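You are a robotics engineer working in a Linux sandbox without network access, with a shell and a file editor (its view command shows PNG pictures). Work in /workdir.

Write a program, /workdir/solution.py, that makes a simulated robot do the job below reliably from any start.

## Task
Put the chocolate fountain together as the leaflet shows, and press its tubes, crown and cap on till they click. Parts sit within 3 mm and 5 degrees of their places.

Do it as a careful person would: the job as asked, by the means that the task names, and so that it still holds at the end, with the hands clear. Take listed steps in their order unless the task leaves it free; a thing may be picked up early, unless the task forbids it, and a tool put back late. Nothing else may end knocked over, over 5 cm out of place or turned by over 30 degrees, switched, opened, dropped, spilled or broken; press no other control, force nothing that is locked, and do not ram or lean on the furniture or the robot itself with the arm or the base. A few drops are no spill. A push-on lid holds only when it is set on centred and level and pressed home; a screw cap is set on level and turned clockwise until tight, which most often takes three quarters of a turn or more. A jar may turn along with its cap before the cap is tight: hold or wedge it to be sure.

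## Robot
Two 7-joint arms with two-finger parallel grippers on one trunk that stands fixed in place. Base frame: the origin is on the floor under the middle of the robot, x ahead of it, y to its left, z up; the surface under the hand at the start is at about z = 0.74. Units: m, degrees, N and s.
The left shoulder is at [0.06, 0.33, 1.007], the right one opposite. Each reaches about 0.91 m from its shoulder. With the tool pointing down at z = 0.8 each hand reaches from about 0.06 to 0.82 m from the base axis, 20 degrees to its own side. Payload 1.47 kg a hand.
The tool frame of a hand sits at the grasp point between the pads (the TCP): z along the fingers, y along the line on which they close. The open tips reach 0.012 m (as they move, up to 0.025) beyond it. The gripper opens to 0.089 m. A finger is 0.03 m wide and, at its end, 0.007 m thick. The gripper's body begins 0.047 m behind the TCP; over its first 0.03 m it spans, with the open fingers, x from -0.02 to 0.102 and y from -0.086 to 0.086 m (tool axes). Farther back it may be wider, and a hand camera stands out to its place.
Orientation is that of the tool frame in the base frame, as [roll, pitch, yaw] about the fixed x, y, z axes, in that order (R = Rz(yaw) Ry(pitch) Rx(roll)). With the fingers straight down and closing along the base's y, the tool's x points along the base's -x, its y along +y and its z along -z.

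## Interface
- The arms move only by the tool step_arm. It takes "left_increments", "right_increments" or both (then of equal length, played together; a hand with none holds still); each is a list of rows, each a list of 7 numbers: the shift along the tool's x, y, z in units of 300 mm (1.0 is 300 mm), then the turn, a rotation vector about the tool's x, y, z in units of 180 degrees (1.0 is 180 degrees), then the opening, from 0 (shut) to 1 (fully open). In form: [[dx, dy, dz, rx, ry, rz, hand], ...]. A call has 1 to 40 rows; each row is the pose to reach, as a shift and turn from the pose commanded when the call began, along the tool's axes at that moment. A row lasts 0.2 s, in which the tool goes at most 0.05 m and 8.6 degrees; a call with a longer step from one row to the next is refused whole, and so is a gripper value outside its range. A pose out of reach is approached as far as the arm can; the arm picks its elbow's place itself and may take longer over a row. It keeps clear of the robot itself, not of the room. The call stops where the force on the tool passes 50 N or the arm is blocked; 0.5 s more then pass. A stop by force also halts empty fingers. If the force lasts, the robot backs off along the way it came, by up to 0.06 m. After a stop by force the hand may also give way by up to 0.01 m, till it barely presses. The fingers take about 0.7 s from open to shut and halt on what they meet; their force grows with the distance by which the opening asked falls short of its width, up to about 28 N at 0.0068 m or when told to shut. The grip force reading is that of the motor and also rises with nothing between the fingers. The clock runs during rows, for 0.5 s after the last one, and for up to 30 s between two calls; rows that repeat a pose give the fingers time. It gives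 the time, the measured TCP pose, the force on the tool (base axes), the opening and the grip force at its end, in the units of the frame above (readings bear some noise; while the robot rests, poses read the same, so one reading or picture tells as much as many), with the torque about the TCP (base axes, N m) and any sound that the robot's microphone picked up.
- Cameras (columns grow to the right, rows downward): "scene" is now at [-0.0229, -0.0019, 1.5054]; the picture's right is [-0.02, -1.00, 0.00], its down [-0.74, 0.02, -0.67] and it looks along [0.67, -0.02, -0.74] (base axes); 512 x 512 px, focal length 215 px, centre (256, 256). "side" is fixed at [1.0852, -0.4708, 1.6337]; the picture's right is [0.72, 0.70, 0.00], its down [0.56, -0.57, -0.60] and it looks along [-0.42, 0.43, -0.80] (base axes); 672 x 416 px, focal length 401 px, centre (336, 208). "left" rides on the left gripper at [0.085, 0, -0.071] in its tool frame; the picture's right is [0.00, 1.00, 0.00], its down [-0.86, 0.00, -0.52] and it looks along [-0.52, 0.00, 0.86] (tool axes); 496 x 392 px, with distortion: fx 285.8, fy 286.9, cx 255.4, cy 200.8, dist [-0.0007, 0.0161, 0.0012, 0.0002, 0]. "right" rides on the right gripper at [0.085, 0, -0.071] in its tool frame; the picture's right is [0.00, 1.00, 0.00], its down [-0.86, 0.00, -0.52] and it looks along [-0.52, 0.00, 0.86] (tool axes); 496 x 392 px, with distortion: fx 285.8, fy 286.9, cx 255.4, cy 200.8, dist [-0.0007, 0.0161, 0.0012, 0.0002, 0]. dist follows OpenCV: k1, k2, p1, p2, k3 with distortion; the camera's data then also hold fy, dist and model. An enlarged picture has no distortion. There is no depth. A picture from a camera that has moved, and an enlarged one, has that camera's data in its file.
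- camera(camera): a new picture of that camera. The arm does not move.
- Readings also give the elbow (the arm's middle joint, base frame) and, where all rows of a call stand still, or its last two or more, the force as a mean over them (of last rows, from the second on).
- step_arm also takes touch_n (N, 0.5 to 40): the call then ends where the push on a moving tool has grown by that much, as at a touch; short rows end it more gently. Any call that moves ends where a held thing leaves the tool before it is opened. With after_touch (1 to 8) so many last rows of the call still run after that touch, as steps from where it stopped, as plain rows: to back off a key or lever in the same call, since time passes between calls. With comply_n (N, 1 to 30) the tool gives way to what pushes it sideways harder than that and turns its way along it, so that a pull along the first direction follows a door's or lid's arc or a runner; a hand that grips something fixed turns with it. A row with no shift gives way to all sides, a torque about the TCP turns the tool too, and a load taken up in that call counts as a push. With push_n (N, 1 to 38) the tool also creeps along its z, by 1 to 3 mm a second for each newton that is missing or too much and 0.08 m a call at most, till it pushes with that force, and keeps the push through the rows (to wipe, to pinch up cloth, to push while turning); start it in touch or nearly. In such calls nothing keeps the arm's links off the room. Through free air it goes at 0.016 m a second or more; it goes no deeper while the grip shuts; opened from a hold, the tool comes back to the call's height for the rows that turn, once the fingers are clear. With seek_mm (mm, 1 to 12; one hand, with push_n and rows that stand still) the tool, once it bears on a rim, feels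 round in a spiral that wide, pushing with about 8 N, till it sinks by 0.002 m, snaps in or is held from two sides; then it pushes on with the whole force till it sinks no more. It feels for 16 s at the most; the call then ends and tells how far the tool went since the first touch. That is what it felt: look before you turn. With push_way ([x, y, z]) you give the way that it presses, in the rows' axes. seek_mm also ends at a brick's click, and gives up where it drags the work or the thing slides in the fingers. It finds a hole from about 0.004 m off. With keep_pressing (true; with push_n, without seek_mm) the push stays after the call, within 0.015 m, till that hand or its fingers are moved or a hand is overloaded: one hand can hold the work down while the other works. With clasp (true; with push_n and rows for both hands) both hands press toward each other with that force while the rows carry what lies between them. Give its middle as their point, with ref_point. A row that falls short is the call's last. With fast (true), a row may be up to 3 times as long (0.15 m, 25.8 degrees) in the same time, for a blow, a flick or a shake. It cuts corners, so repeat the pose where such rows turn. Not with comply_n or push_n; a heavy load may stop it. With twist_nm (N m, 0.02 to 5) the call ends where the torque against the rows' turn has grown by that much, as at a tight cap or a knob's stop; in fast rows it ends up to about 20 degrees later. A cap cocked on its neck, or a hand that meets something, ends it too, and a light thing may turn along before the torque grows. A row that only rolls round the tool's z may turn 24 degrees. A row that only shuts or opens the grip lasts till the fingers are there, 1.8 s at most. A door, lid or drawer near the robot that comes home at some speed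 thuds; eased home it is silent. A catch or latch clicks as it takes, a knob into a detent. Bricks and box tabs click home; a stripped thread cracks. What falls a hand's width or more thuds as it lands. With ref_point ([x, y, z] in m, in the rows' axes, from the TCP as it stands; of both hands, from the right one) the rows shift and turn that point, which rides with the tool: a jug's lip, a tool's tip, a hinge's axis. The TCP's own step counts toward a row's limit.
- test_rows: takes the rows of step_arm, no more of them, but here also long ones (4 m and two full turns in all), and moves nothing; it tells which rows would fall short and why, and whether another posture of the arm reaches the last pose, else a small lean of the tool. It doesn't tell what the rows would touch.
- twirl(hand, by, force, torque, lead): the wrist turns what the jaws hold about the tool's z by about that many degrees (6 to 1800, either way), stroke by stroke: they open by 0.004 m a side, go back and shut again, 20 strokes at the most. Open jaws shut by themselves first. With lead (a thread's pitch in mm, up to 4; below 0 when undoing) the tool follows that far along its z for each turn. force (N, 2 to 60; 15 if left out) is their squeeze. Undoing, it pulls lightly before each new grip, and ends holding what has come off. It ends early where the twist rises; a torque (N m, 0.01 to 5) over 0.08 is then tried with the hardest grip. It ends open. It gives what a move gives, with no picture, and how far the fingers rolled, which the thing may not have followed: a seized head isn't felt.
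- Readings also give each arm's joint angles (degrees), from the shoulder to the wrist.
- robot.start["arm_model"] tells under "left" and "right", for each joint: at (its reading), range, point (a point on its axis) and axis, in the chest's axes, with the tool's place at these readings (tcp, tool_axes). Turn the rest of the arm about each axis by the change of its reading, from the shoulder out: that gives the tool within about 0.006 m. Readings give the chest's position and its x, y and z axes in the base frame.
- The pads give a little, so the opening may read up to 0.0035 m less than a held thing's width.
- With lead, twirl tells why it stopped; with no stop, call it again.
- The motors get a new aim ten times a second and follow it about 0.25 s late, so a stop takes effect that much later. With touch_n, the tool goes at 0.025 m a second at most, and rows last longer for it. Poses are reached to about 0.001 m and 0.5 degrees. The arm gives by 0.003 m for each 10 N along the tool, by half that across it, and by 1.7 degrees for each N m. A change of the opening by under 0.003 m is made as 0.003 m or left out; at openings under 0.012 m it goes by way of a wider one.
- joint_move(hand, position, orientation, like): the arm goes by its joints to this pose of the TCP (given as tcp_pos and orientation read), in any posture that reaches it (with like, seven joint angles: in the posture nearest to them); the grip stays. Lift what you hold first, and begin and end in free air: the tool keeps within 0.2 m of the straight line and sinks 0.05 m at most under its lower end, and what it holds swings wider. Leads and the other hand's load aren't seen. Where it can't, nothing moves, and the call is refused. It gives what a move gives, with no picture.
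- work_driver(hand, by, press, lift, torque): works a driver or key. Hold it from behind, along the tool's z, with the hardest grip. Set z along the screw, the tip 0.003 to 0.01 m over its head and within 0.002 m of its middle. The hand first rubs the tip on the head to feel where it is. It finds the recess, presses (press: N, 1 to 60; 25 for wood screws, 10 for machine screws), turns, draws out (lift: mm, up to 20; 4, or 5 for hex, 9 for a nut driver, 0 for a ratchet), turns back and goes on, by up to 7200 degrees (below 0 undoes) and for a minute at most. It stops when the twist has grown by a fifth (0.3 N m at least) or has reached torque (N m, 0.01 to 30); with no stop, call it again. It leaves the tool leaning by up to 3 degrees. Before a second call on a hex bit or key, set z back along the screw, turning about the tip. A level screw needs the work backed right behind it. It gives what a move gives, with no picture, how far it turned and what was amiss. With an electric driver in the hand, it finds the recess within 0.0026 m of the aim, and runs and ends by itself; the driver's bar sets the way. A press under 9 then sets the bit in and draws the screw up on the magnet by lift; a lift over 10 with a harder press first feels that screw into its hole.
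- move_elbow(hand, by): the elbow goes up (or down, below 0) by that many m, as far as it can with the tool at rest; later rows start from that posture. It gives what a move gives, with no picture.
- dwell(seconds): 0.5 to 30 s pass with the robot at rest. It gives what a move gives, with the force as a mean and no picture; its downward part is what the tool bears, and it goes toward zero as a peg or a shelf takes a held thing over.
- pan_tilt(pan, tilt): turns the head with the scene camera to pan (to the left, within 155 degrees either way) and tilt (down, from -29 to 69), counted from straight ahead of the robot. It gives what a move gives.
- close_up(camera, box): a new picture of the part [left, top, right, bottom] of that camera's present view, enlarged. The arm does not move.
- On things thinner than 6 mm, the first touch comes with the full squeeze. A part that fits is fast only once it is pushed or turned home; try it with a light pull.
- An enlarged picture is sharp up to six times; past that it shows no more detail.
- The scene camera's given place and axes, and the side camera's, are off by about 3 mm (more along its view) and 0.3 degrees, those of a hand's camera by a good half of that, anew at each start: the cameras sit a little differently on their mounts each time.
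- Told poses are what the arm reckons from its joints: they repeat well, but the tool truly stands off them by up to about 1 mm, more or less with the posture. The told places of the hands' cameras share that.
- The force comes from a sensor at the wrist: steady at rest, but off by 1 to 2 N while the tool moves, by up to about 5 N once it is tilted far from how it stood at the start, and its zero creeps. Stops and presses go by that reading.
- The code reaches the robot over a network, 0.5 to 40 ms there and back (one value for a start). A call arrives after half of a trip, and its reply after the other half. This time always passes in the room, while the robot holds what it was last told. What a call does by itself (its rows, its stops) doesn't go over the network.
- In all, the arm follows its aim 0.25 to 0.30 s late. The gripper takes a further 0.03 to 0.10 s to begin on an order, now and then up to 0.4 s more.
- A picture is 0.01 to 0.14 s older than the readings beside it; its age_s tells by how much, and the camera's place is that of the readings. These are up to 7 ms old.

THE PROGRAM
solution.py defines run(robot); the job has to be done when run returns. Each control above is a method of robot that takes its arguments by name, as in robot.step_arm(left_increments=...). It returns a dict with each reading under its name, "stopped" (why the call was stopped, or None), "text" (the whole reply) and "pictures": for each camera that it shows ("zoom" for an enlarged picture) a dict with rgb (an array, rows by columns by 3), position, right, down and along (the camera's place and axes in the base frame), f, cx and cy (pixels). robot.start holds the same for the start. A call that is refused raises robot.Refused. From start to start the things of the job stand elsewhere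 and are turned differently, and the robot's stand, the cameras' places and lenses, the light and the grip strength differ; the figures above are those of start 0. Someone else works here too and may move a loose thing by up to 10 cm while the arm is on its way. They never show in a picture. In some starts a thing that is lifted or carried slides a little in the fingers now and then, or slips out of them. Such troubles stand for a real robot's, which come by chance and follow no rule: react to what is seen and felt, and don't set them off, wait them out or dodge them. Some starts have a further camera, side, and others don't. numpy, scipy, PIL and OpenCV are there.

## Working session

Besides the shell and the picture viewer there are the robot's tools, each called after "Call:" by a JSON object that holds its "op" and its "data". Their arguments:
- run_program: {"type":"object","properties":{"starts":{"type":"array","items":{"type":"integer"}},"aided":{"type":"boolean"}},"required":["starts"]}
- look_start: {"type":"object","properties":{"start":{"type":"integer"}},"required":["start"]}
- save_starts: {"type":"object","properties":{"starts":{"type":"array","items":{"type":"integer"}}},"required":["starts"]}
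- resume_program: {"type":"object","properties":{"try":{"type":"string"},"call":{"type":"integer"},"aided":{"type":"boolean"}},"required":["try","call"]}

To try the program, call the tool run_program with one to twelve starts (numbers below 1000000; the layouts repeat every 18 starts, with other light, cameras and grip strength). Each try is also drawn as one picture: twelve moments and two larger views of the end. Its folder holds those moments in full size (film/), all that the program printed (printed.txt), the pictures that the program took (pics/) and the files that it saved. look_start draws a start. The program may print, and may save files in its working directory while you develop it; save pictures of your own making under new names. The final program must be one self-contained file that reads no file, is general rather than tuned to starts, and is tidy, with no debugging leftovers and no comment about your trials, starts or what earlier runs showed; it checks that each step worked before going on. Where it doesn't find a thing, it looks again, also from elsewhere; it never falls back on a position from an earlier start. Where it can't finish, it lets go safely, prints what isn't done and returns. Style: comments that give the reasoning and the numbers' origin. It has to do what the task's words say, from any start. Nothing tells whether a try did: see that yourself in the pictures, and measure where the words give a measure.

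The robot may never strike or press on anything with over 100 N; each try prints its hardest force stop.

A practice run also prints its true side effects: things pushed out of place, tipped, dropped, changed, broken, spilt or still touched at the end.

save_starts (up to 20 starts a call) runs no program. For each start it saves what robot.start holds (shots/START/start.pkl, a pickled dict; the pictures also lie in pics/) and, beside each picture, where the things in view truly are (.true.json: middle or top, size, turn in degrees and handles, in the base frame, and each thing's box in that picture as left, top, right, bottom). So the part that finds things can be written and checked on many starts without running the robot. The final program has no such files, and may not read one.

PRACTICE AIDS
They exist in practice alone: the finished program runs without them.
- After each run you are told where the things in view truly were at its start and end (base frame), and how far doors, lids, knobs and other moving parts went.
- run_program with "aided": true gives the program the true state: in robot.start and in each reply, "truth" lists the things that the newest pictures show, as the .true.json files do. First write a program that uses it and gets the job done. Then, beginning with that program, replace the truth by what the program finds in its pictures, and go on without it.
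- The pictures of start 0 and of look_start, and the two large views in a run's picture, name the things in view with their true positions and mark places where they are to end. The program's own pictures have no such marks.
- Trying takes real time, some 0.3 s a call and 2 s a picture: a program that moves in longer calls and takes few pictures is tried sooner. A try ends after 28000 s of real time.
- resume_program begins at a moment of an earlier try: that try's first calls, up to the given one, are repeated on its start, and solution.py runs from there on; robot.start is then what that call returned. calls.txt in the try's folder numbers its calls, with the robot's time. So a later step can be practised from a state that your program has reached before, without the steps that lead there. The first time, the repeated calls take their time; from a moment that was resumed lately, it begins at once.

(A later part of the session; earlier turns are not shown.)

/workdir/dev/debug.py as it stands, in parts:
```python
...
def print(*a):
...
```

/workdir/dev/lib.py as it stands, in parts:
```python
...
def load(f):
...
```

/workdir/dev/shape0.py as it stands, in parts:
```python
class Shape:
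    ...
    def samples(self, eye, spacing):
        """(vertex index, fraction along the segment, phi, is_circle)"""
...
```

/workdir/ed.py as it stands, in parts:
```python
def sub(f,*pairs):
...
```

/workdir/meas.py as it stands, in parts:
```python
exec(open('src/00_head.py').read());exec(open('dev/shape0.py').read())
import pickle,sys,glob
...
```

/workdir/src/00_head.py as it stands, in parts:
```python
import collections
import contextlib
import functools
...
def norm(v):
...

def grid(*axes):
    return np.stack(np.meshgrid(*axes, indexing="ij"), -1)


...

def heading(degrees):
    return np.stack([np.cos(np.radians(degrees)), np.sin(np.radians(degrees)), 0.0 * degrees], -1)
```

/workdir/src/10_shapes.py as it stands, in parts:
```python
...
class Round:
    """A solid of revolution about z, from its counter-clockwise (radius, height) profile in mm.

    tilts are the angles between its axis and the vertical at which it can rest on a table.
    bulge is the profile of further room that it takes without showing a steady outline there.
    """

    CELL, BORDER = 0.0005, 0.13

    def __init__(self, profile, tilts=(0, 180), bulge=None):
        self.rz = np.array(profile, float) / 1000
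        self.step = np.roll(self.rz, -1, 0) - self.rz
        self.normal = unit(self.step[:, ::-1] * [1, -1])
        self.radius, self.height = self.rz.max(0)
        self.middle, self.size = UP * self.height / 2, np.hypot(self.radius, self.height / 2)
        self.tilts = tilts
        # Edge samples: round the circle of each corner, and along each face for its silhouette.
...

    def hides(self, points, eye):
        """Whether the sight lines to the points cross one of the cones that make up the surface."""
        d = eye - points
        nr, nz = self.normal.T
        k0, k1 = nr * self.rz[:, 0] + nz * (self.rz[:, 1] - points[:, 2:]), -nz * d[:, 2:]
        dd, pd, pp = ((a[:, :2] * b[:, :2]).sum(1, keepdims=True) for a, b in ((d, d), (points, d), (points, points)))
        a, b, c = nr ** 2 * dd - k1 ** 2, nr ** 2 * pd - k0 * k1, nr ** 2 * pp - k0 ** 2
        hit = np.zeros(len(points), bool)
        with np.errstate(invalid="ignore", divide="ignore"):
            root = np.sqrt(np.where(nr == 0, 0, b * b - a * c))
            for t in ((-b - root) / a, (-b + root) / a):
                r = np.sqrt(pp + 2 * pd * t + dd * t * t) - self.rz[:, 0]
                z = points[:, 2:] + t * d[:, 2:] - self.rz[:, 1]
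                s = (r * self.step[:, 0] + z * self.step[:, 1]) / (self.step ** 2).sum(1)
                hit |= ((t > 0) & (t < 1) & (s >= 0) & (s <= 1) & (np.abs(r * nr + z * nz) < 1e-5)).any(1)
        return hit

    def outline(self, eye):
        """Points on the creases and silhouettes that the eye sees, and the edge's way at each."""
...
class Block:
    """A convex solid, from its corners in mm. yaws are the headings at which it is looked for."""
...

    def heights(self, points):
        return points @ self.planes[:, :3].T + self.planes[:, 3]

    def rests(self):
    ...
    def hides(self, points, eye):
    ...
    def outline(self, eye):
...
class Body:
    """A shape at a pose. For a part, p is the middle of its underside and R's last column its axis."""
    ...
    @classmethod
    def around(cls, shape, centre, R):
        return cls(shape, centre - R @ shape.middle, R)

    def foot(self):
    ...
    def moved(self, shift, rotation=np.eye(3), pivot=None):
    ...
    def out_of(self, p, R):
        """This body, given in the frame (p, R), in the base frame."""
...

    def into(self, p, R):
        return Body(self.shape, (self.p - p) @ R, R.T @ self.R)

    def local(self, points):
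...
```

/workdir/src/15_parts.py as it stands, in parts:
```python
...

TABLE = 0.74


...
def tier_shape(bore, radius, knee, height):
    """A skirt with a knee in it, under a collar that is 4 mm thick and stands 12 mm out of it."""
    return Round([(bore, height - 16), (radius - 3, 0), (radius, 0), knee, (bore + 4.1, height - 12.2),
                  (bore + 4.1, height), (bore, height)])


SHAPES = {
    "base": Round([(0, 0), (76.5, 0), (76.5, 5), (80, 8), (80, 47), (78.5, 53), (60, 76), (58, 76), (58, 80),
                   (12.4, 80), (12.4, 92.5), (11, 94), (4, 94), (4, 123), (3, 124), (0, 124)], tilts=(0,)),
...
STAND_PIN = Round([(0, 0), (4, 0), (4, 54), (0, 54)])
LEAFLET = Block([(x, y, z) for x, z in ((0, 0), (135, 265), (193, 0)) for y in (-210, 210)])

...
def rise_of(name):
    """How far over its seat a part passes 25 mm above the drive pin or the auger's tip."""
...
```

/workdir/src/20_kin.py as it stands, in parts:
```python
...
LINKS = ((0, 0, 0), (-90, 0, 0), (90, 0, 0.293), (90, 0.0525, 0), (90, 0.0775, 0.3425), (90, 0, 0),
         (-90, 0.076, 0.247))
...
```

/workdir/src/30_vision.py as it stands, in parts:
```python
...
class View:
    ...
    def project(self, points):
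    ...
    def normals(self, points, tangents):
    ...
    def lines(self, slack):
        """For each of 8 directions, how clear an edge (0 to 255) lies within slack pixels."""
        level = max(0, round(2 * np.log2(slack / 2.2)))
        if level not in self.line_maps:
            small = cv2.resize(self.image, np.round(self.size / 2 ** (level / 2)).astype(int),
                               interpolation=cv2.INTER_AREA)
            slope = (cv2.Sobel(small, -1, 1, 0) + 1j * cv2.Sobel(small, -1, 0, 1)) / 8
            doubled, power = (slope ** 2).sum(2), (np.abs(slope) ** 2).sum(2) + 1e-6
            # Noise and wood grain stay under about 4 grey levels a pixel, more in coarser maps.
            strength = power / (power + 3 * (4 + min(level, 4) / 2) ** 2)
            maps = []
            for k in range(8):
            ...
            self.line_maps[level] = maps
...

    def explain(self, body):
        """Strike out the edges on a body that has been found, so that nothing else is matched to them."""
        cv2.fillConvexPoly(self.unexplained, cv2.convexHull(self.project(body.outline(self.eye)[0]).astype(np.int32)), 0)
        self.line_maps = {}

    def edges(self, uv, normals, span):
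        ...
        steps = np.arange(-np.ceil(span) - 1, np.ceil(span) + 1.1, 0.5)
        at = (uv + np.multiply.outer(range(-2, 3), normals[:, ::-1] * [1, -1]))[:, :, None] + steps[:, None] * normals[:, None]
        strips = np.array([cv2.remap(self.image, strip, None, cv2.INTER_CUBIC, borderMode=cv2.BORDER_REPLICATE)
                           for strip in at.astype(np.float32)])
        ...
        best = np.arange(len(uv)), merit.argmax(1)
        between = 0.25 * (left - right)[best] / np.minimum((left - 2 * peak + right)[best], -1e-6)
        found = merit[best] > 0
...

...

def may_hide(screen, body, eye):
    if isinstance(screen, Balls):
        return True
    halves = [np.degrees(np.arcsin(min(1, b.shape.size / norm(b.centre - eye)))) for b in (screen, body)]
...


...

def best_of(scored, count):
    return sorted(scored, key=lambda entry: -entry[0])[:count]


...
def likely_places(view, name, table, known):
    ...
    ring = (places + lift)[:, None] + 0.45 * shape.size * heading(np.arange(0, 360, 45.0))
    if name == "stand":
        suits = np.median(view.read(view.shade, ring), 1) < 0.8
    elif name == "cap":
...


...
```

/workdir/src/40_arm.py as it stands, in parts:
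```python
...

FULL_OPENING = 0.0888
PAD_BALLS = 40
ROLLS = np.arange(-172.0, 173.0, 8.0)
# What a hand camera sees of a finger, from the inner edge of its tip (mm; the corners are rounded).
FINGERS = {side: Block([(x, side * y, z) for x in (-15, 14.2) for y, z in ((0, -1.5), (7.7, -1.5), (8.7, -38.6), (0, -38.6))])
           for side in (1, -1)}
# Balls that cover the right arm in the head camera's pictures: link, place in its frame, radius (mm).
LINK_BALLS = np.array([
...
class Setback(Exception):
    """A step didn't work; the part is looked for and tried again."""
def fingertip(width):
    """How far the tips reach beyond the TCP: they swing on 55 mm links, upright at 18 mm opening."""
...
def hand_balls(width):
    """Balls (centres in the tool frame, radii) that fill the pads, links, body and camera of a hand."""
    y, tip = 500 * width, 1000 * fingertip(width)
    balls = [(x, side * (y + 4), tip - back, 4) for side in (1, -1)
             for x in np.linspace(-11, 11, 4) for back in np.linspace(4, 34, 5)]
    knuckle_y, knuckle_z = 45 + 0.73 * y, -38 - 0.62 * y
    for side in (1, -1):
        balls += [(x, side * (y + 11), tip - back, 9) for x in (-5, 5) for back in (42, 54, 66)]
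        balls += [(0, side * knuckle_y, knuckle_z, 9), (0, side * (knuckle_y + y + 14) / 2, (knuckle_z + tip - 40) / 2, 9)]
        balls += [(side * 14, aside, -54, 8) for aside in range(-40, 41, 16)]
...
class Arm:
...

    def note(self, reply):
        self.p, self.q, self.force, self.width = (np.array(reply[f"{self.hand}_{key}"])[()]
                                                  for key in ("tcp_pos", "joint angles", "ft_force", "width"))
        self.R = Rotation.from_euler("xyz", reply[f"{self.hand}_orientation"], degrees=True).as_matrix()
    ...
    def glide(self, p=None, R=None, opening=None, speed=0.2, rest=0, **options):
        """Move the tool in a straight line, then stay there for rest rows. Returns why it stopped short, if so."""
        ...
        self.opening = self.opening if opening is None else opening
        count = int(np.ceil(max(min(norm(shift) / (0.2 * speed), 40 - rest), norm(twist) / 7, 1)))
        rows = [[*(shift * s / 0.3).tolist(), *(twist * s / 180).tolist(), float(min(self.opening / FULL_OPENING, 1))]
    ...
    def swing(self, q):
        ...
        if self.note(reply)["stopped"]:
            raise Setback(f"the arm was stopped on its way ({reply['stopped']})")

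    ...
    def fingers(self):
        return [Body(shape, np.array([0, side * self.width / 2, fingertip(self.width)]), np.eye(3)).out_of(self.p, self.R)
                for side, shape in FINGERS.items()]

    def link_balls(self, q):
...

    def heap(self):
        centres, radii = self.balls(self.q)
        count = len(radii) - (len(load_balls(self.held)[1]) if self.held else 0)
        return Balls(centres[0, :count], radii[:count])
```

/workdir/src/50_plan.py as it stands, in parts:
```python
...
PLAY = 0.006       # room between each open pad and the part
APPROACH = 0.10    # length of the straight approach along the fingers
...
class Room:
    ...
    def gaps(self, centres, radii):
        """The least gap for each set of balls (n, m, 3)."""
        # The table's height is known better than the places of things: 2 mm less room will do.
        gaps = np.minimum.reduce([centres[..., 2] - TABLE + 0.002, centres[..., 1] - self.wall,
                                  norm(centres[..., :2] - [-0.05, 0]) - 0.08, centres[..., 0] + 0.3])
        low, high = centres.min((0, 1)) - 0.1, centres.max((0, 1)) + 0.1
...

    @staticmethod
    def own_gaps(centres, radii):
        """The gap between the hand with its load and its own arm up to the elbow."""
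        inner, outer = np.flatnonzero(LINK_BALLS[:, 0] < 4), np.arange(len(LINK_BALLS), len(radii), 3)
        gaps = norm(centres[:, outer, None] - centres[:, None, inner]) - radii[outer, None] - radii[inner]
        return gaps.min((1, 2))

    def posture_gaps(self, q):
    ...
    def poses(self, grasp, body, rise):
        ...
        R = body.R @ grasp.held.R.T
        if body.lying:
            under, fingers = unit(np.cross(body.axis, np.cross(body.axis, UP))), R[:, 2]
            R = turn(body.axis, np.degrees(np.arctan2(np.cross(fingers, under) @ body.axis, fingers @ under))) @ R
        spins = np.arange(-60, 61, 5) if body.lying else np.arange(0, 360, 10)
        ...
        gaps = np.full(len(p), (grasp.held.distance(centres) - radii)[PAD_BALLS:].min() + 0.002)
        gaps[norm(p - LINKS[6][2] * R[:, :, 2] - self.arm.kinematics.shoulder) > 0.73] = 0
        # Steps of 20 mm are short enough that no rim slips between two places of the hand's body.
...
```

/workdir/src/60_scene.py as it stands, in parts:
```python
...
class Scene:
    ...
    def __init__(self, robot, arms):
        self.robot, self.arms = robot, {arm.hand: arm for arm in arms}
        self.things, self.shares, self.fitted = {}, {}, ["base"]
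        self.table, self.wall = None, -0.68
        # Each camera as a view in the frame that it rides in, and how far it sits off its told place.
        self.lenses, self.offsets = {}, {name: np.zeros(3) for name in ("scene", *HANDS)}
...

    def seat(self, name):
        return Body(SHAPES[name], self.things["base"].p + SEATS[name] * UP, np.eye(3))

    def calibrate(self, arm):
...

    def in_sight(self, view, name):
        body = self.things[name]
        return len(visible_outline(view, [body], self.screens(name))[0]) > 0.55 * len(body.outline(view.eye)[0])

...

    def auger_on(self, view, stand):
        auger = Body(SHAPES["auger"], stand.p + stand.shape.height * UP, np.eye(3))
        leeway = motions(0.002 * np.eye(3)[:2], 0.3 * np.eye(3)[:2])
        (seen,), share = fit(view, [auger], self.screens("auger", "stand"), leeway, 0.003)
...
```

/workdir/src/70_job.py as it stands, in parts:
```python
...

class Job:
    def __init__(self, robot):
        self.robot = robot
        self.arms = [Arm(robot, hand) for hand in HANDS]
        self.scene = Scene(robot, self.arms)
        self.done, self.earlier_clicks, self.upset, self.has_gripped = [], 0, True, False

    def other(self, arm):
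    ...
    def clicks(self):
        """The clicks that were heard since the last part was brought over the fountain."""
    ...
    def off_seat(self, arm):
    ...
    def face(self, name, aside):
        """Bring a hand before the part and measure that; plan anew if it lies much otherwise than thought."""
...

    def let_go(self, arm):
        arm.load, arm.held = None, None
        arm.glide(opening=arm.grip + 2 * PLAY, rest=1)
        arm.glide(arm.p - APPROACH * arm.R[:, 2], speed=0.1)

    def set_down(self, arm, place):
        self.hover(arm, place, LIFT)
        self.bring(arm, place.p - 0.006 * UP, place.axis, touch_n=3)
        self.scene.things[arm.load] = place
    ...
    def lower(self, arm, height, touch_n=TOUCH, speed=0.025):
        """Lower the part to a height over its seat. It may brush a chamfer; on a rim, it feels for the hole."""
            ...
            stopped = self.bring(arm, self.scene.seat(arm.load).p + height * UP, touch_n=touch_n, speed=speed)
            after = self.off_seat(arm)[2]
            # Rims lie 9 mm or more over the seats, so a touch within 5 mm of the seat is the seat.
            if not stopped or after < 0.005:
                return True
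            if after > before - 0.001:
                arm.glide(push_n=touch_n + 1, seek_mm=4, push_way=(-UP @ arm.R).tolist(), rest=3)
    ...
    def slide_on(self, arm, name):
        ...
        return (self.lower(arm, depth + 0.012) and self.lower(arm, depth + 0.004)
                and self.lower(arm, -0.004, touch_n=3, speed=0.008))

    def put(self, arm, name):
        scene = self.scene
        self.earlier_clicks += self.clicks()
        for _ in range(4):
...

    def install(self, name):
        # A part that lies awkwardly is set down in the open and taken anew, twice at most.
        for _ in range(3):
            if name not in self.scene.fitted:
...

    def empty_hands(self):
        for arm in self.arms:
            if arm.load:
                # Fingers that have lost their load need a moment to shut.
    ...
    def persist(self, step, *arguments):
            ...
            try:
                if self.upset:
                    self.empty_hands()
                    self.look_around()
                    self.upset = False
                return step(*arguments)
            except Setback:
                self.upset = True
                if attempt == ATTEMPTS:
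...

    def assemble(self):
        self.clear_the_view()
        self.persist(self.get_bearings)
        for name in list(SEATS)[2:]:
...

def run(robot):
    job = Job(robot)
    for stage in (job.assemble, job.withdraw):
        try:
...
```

View /workdir/pics/m.png

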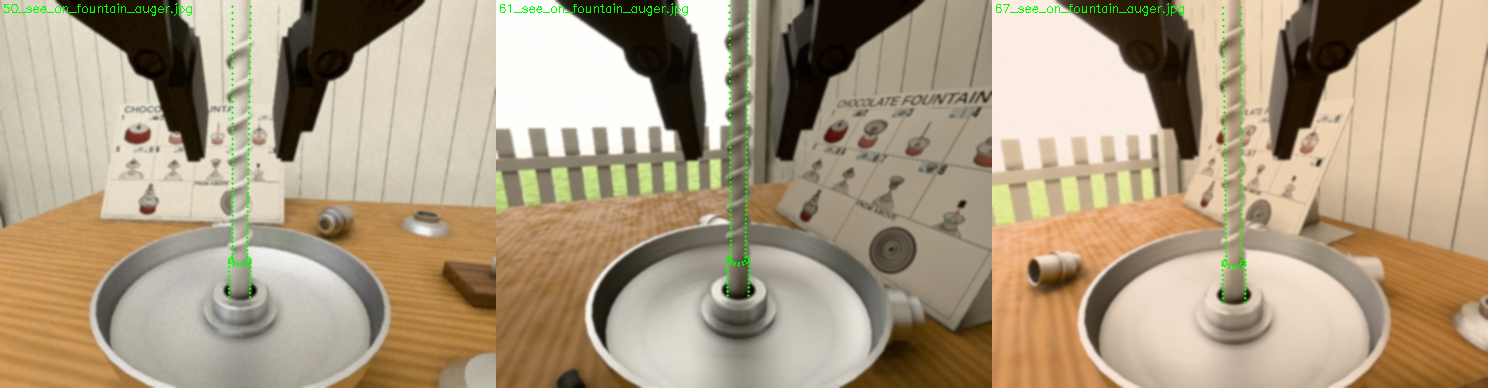

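```bash
cd /workdir && cat > e_.py <<'EOF'
from ed import *
sub('src/00_head.py','import collections\n','''"""Put the chocolate fountain together, part by part in the leaflet's order.

The parts are solids of revolution with known profiles. They are found, and later measured, by
matching the outlines of these profiles to the edges in enlarged pictures. For each part:

1. The arm, the grasp and the way are planned among all that has been seen on the table.
2. The hand camera measures the part before it is gripped, and again as it hangs in the fingers.
3. The same camera measures the fountain, and the part is lowered onto it until its seat is felt.
4. Tubes, crown and cap are pressed until their click is heard.
5. A last look checks that the part sits in its place.

Where a check fails, as when a part has slipped or someone has moved it, the hands are emptied,
the table is surveyed afresh and the step is tried again.

Lengths are in m, angles in degrees and forces in N unless noted. A pose is a place p and a
rotation matrix R in the base frame; q is a posture of seven joint angles.
"""

import collections
''','''def grid(*axes):
''','''def grid(*axes):
    """All points whose coordinates are taken from the axes."""
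''','''def heading(degrees):
''','''def heading(degrees):
    """Level unit vectors at these angles from the x axis."""
''')
sub('src/10_shapes.py','''    def heights(self, points):
''','''    def heights(self, points):
        """How far the points lie outside each face."""
''','''    def hides(self, points, eye):
        near, far''','''    def hides(self, points, eye):
        """Whether some stretch of the sight lines to the points lies inside all faces at once."""
        near, far''','''    def hides(self, points, eye):
        rays, offsets''','''    def hides(self, points, eye):
        """Whether the sight lines pass through a ball other than those round the camera itself."""
        rays, offsets''','''    def around(cls, shape, centre, R):
''','''    def around(cls, shape, centre, R):
        """The body with its middle at the centre."""
''','''    def into(self, p, R):
''','''    def into(self, p, R):
        """This body in the frame (p, R)."""
''','''    CELL, BORDER = 0.0005, 0.13
''','''    CELL, BORDER = 0.0005, 0.13  # the distance table's grain, and how far it reaches beyond the solid
''')
sub('src/15_parts.py','TABLE = 0.74\n','TABLE = 0.74  # the height of its top, as the task gives it\n',
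'''SHAPES = {
''','''# A tube or the crown that lies on its side rests on two of its rims, which gives its tilt.
SHAPES = {
''','''LEAFLET = Block(''','''# The leaflet is an A3 board on a prop; this wedge holds both.
LEAFLET = Block(''','''    """A skirt with a knee in it, under a collar that is 4 mm thick and stands 12 mm out of it."""''','''    """A skirt with a knee in it, under a collar that is 4 mm thick, 16 mm long and stands 12 mm out of it."""''')
sub('src/30_vision.py','''        cv2.fillConvexPoly(self.unexplained, cv2.convexHull(self.project(body.outline(self.eye)[0]).astype(np.int32)), 0)
''','''        outline = self.project(body.outline(self.eye)[0]).astype(np.int32)
        cv2.fillConvexPoly(self.unexplained, cv2.convexHull(outline), 0)
''','''        at = (uv + np.multiply.outer(range(-2, 3), normals[:, ::-1] * [1, -1]))[:, :, None] + steps[:, None] * normals[:, None]
''','''        # Five strips side by side average out the noise, and show whether the edge runs the right way.
        side_by_side = uv + np.multiply.outer(range(-2, 3), normals[:, ::-1] * [1, -1])
        at = side_by_side[:, :, None] + steps[:, None] * normals[:, None]
''','''        between = 0.25 *''','''        # A parabola through the peak and its two neighbours places the edge between the samples.
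        between = 0.25 *''','''def may_hide(screen, body, eye):
''','''def may_hide(screen, body, eye):
    """A quick test of whether the two can overlap at all, seen from the eye."""
''','''            doubled, power =''','''            # Squaring doubles the angle, so that dark-to-light and light-to-dark edges count alike.
            doubled, power =''','''def best_of(scored, count):
''','''def best_of(scored, count):
    """The entries whose first items are the highest."""
''','''    if name == "stand":
        suits''','''    # The stand is of darker wood than the table, the cap is black, and the auger is thin and bright.
    if name == "stand":
        suits''')
sub('src/40_arm.py','''FULL_OPENING = 0.0888
PAD_BALLS = 40
ROLLS = np.arange(-172.0, 173.0, 8.0)
''','''FULL_OPENING = 0.0888                  # as the open gripper reads
PAD_BALLS = 40                         # the first so many of the hand's balls are its two pads
ROLLS = np.arange(-172.0, 173.0, 8.0)  # the angles of the last joint at which postures are tried
''','''FINGERS = {side: Block([(x, side * y, z) for x in (-15, 14.2) for y, z in ((0, -1.5), (7.7, -1.5), (8.7, -38.6), (0, -38.6))])
           for side in (1, -1)}
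''','''FINGER_SECTION = ((0, -1.5), (7.7, -1.5), (8.7, -38.6), (0, -38.6))
FINGERS = {side: Block([(x, side * y, z) for x in (-15, 14.2) for y, z in FINGER_SECTION]) for side in (1, -1)}
''','''    knuckle_y, knuckle_z = 45 + 0.73 * y, -38 - 0.62 * y
''','''    knuckle_y, knuckle_z = 45 + 0.73 * y, -38 - 0.62 * y
    link_y, link_z = (knuckle_y + y + 14) / 2, (knuckle_z + tip - 40) / 2
''','''(0, side * (knuckle_y + y + 14) / 2, (knuckle_z + tip - 40) / 2, 9)]''','''(0, side * link_y, link_z, 9)]''',
'''    """Balls (centres in the tool frame, radii) that fill the pads, links, body and camera of a hand."""
''','''    """Balls (centres in the tool frame, radii) that fill the pads, links, body and camera of a hand.

    The sizes are in mm, from the robot's description and from pictures of the hand.
    """
''','''        return [Body(shape, np.array([0, side * self.width / 2, fingertip(self.width)]), np.eye(3)).out_of(self.p, self.R)
                for side, shape in FINGERS.items()]
''','''        return [Body(shape, self.p + self.R @ [0, side * self.width / 2, fingertip(self.width)], self.R)
                for side, shape in FINGERS.items()]
''','''    def note(self, reply):
''','''    def note(self, reply):
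        """Keep the readings of a reply, and count the click if one was heard."""
''','''        count = int(np.ceil(''','''        # A call has 40 rows at most; each lasts 0.2 s and has to turn by less than 8.6 degrees.
        count = int(np.ceil(''','''    def heap(self):
''','''    def heap(self):
        """The arm as it stands, without its load."""
''','''            raise Setback(f"the arm was stopped on its way ({reply['stopped']})")''','''            raise Setback(reply["stopped"])''')
sub('src/50_plan.py','''        # The table's height is known better than the places of things: 2 mm less room will do.
''','''        # The table's height is known better than the places of things: 2 mm less room will do.
        # The head's pole stands between the shoulders, and what lies over 0.3 m behind them isn't seen.
''','''        gaps[norm(p - LINKS''','''        # By LINKS, the stretched arm measures 0.73 m up to its last joint.
        gaps[norm(p - LINKS''','''        if body.lying:
            under''','''        if body.lying:
            # A lying part is taken from above, give or take 60 degrees round its axis.
            under''')
sub('src/60_scene.py','''    def auger_on(self, view, stand):
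''','''    def auger_on(self, view, stand):
        """How well the view bears out an auger upright on this stand, and that auger."""
''','''    def in_sight(self, view, name):
''','''    def in_sight(self, view, name):
        """Whether the view would show most of the thing, if it is where it is thought to be."""
''','''    def seat(self, name):
''','''    def seat(self, name):
        """The part as it will sit on the fountain."""
''','''        self.things, self.shares, self.fitted = {}, {}, ["base"]
        self.table, self.wall = None, -0.68
''','''        # The bodies by name, how well each was seen, and the names of those that make up the fountain so far.
        self.things, self.shares, self.fitted = {}, {}, ["base"]
        # Until the table is seen, the right arm takes no more room to its side than it needs for parking.
        self.table, self.wall = None, -0.68
''')
sub('src/70_job.py','''class Job:
''','''class Job:
    """The steps of the assembly. Each raises a Setback where its check fails."""

''','''        self.done, self.earlier_clicks, self.upset, self.has_gripped = [], 0, True, False
''','''        self.done, self.earlier_clicks = [], 0
        self.needs_survey = True
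        # Once a part has been gripped, it may have fallen and lie askew.
        self.has_gripped = False
''','if self.upset:','if self.needs_survey:','self.upset = False','self.needs_survey = False','self.upset = True','self.needs_survey = True',
'''    def set_down(self, arm, place):
''','''    def set_down(self, arm, place):
        """Lower the load onto a place on the table until that is felt, and leave it there."""
''','''    def put(self, arm, name):
''','''    def put(self, arm, name):
        """Put the load on the fountain and let go; start over if it has slid, or the fountain has moved."""
''','''    def install(self, name):
''','''    def install(self, name):
        """Get a part onto its seat, and press it home if it is one that clicks."""
''','''    def empty_hands(self):
''','''    def empty_hands(self):
        """Open a hand that has lost its load, and set a load that is still held back on the table."""
''','''    def assemble(self):
''','''    def assemble(self):
        """Find the base, clear away what its basin would cover, and fit the parts in their order."""
''','''            after = self.off_seat(arm)[2]
            # Rims lie 9 mm or more over the seats, so a touch within 5 mm of the seat is the seat.
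            if not stopped or after < 0.005:
                return True
''','''            if not stopped:
                # A part that gets below its seat without a touch has missed it.
                return height > 0
            # Rims lie 9 mm or more over the seats, so a touch within 5 mm of the seat is the seat.
            after = self.off_seat(arm)[2]
            if after < 0.005:
                return True
''','self.lower(arm, -0.004, touch_n=3','self.lower(arm, -0.008, touch_n=3','''    def let_go(self, arm):
        arm.load, arm.held = None, None
        arm.glide(opening=arm.grip + 2 * PLAY, rest=1)
        arm.glide(arm.p - APPROACH * arm.R[:, 2], speed=0.1)
''','''    @staticmethod
    def let_go(arm):
        """Open just wide enough, and draw back along the fingers."""
        arm.load, arm.held = None, None
        arm.glide(opening=arm.grip + 2 * PLAY, rest=1)
        arm.glide(arm.p - APPROACH * arm.R[:, 2], speed=0.1)
''','''def run(robot):
''','''def run(robot):
    """Do the job. Whether or not it can be finished, end with the hands empty and clear."""
''')
EOF
python3 e_.py; awk 'length>120{print FILENAME": "FNR": "length}' src/*.py
cat > dev/x6.py <<'EOF'

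# experiment: every part is once put back (even starts) or once lost on its way down (odd ones)
_lower = Job.lower; _once = set(); _mode = [0]
def _lw(self, arm, height, **k):
    name = arm.load
    if name not in _once:
        _once.add(name)
        if _mode[0] == 0:
            _lower(self, arm, height, **k); raise Setback('D')
        _lower(self, arm, max(height, (height + rise_of(name) - .02) / 2), **k)
        print('== DROP', name); arm.glide(opening=arm.width + 0.006, rest=2); arm.glide(opening=0, rest=0)
    return _lower(self, arm, height, **k)
Job.lower = _lw
_run0 = _run
def _run(robot):
    _once.clear(); _mode[0] = MODE; _run0(robot)
MODE = 0
EOF
./build.sh dev/x6.py
```

```text
1923 solution.py
```

Call:
{"op": "run_program", "data": {"starts": [230,233]}}

```text
start 230: the program ran to its end; ended at 88 s after 51 calls; force stops 0; side effects: choc basin is still touched; picture: runs/032_start230/film.png
truly, at the start (base frame, m): fountain base middle [0.511, -0.115, 0.802], turned 5.0 degrees; fountain basin middle [0.419, 0.133, 0.758], turned -139.0 degrees; auger middle [0.681, -0.265, 0.873], turned -70.0 degrees; large tier middle [0.499, -0.3, 0.759], turned 9.0 degrees; medium tier middle [0.417, -0.486, 0.757], turned -163.0 degrees; small tier middle [0.797, -0.186, 0.756], turned 2.0 degrees; long tower tube middle [0.755, -0.019, 0.768], turned 163.0 degrees; medium tower tube middle [0.648, -0.014, 0.766], turned -78.0 degrees; short tower tube middle [0.715, 0.233, 0.762], turned -127.0 degrees; crown middle [0.707, -0.405, 0.756], turned -93.0 degrees; auger cap middle [0.643, 0.066, 0.749], turned 100.0 degrees; auger stand middle [0.681, -0.265, 0.766], turned -70.0 degrees
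truly, at the end (base frame, m): fountain base middle [0.511, -0.115, 0.802], turned 5.0 degrees; fountain basin middle [0.455, 0.151, 0.758], turned -149.0 degrees; auger middle [0.681, -0.265, 0.873], turned -70.0 degrees; large tier middle [0.499, -0.3, 0.759], turned 9.0 degrees; medium tier middle [0.417, -0.486, 0.757], turned -163.0 degrees; small tier middle [0.797, -0.186, 0.756], turned 2.0 degrees; long tower tube middle [0.755, -0.019, 0.768], turned 163.0 degrees; medium tower tube middle [0.648, -0.014, 0.766], turned -78.0 degrees; short tower tube middle [0.715, 0.233, 0.762], turned -127.0 degrees; crown middle [0.707, -0.405, 0.756], turned -93.0 degrees; auger cap middle [0.643, 0.066, 0.749], turned 100.0 degrees
 f(self, *a, **k)
                ~^^^^^^^^^^^^^^^
TypeError: Job.let_go() takes 1 positional argument but 2 were given

t 88 cpu 35 clicks 0 seeks 0

start 233: the program ran to its end; ended at 84 s after 48 calls; force stops 0; side effects: choc basin is still touched; picture: runs/032_start233/film.png
truly, at the start (base frame, m): fountain base middle [0.478, -0.027, 0.802], turned 98.0 degrees; fountain basin middle [0.534, 0.28, 0.758], turned 82.0 degrees; auger middle [0.733, -0.177, 0.873], turned -106.0 degrees; large tier middle [0.495, -0.228, 0.759], turned 102.0 degrees; medium tier middle [0.441, -0.506, 0.757], turned 179.0 degrees; small tier middle [0.683, -0.35, 0.756], turned 83.0 degrees; long tower tube middle [0.635, -0.022, 0.768], turned -9.0 degrees; medium tower tube middle [0.761, 0.274, 0.766], turned -13.0 degrees; short tower tube middle [0.68, 0.073, 0.762], turned -5.0 degrees; crown middle [0.577, -0.363, 0.756], turned 79.0 degrees; auger cap middle [0.581, 0.118, 0.749], turned -138.0 degrees
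truly, at the end (base frame, m): fountain base middle [0.478, -0.027, 0.802], turned 98.0 degrees; fountain basin middle [0.299, -0.178, 0.758], turned 12.0 degrees; auger middle [0.733, -0.177, 0.873], turned -106.0 degrees; large tier middle [0.495, -0.228, 0.759], turned 102.0 degrees; medium tier middle [0.441, -0.506, 0.757], turned 179.0 degrees; small tier middle [0.683, -0.35, 0.756], turned 83.0 degrees; long tower tube middle [0.635, -0.022, 0.768], turned -9.0 degrees; medium tower tube middle [0.761, 0.274, 0.766], turned -13.0 degrees; short tower tube middle [0.68, 0.073, 0.762], turned -5.0 degrees; crown middle [0.577, -0.363, 0.756], turned 79.0 degrees; auger cap middle [0.581, 0.118, 0.749], turned -138.0 degrees; auger stand middle [0.733, -0.177, 0.766], turned -106.0 degrees
 f(self, *a, **k)
                ~^^^^^^^^^^^^^^^
TypeError: Job.let_go() takes 1 positional argument but 2 were given

t 84 cpu 34 clicks 0 seeks 0
```

```bash
cd /workdir && grep -n "let_go" -r src dev/debug.py && wc -l src/*.py && cat build.sh && cat dev/x6.py
```

```text
src/70_job.py:228:    def let_go(arm):
src/70_job.py:239:        self.let_go(arm)
src/70_job.py:315:        self.let_go(arm)
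src/70_job.py:389:                    self.let_go(arm)
dev/debug.py:58:for _m in ('pick', 'put', 'set_down', 'press', 'look_around', 'let_go', 'press_down', 'put_back', 'get_bearings'): _wrap(_m)
   92 src/00_head.py
  193 src/10_shapes.py
   73 src/15_parts.py
   92 src/20_kin.py
  332 src/30_vision.py
  142 src/40_arm.py
  216 src/50_plan.py
  266 src/60_scene.py
  434 src/70_job.py
 1840 total
#!/bin/sh
cd /workdir; if [ "$1" = final ]; then cat src/*.py > solution.py; else cat src/*.py dev/debug.py $1 > solution.py; fi; python3 -m py_compile solution.py && wc -l solution.py

# experiment: every part is once put back (even starts) or once lost on its way down (odd ones)
_lower = Job.lower; _once = set(); _mode = [0]
def _lw(self, arm, height, **k):
    name = arm.load
    if name not in _once:
        _once.add(name)
        if _mode[0] == 0:
            _lower(self, arm, height, **k); raise Setback('D')
        _lower(self, arm, max(height, (height + rise_of(name) - .02) / 2), **k)
        print('== DROP', name); arm.glide(opening=arm.width + 0.006, rest=2); arm.glide(opening=0, rest=0)
    return _lower(self, arm, height, **k)
Job.lower = _lw
_run0 = _run
def _run(robot):
    _once.clear(); _mode[0] = MODE; _run0(robot)
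MODE = 0
```

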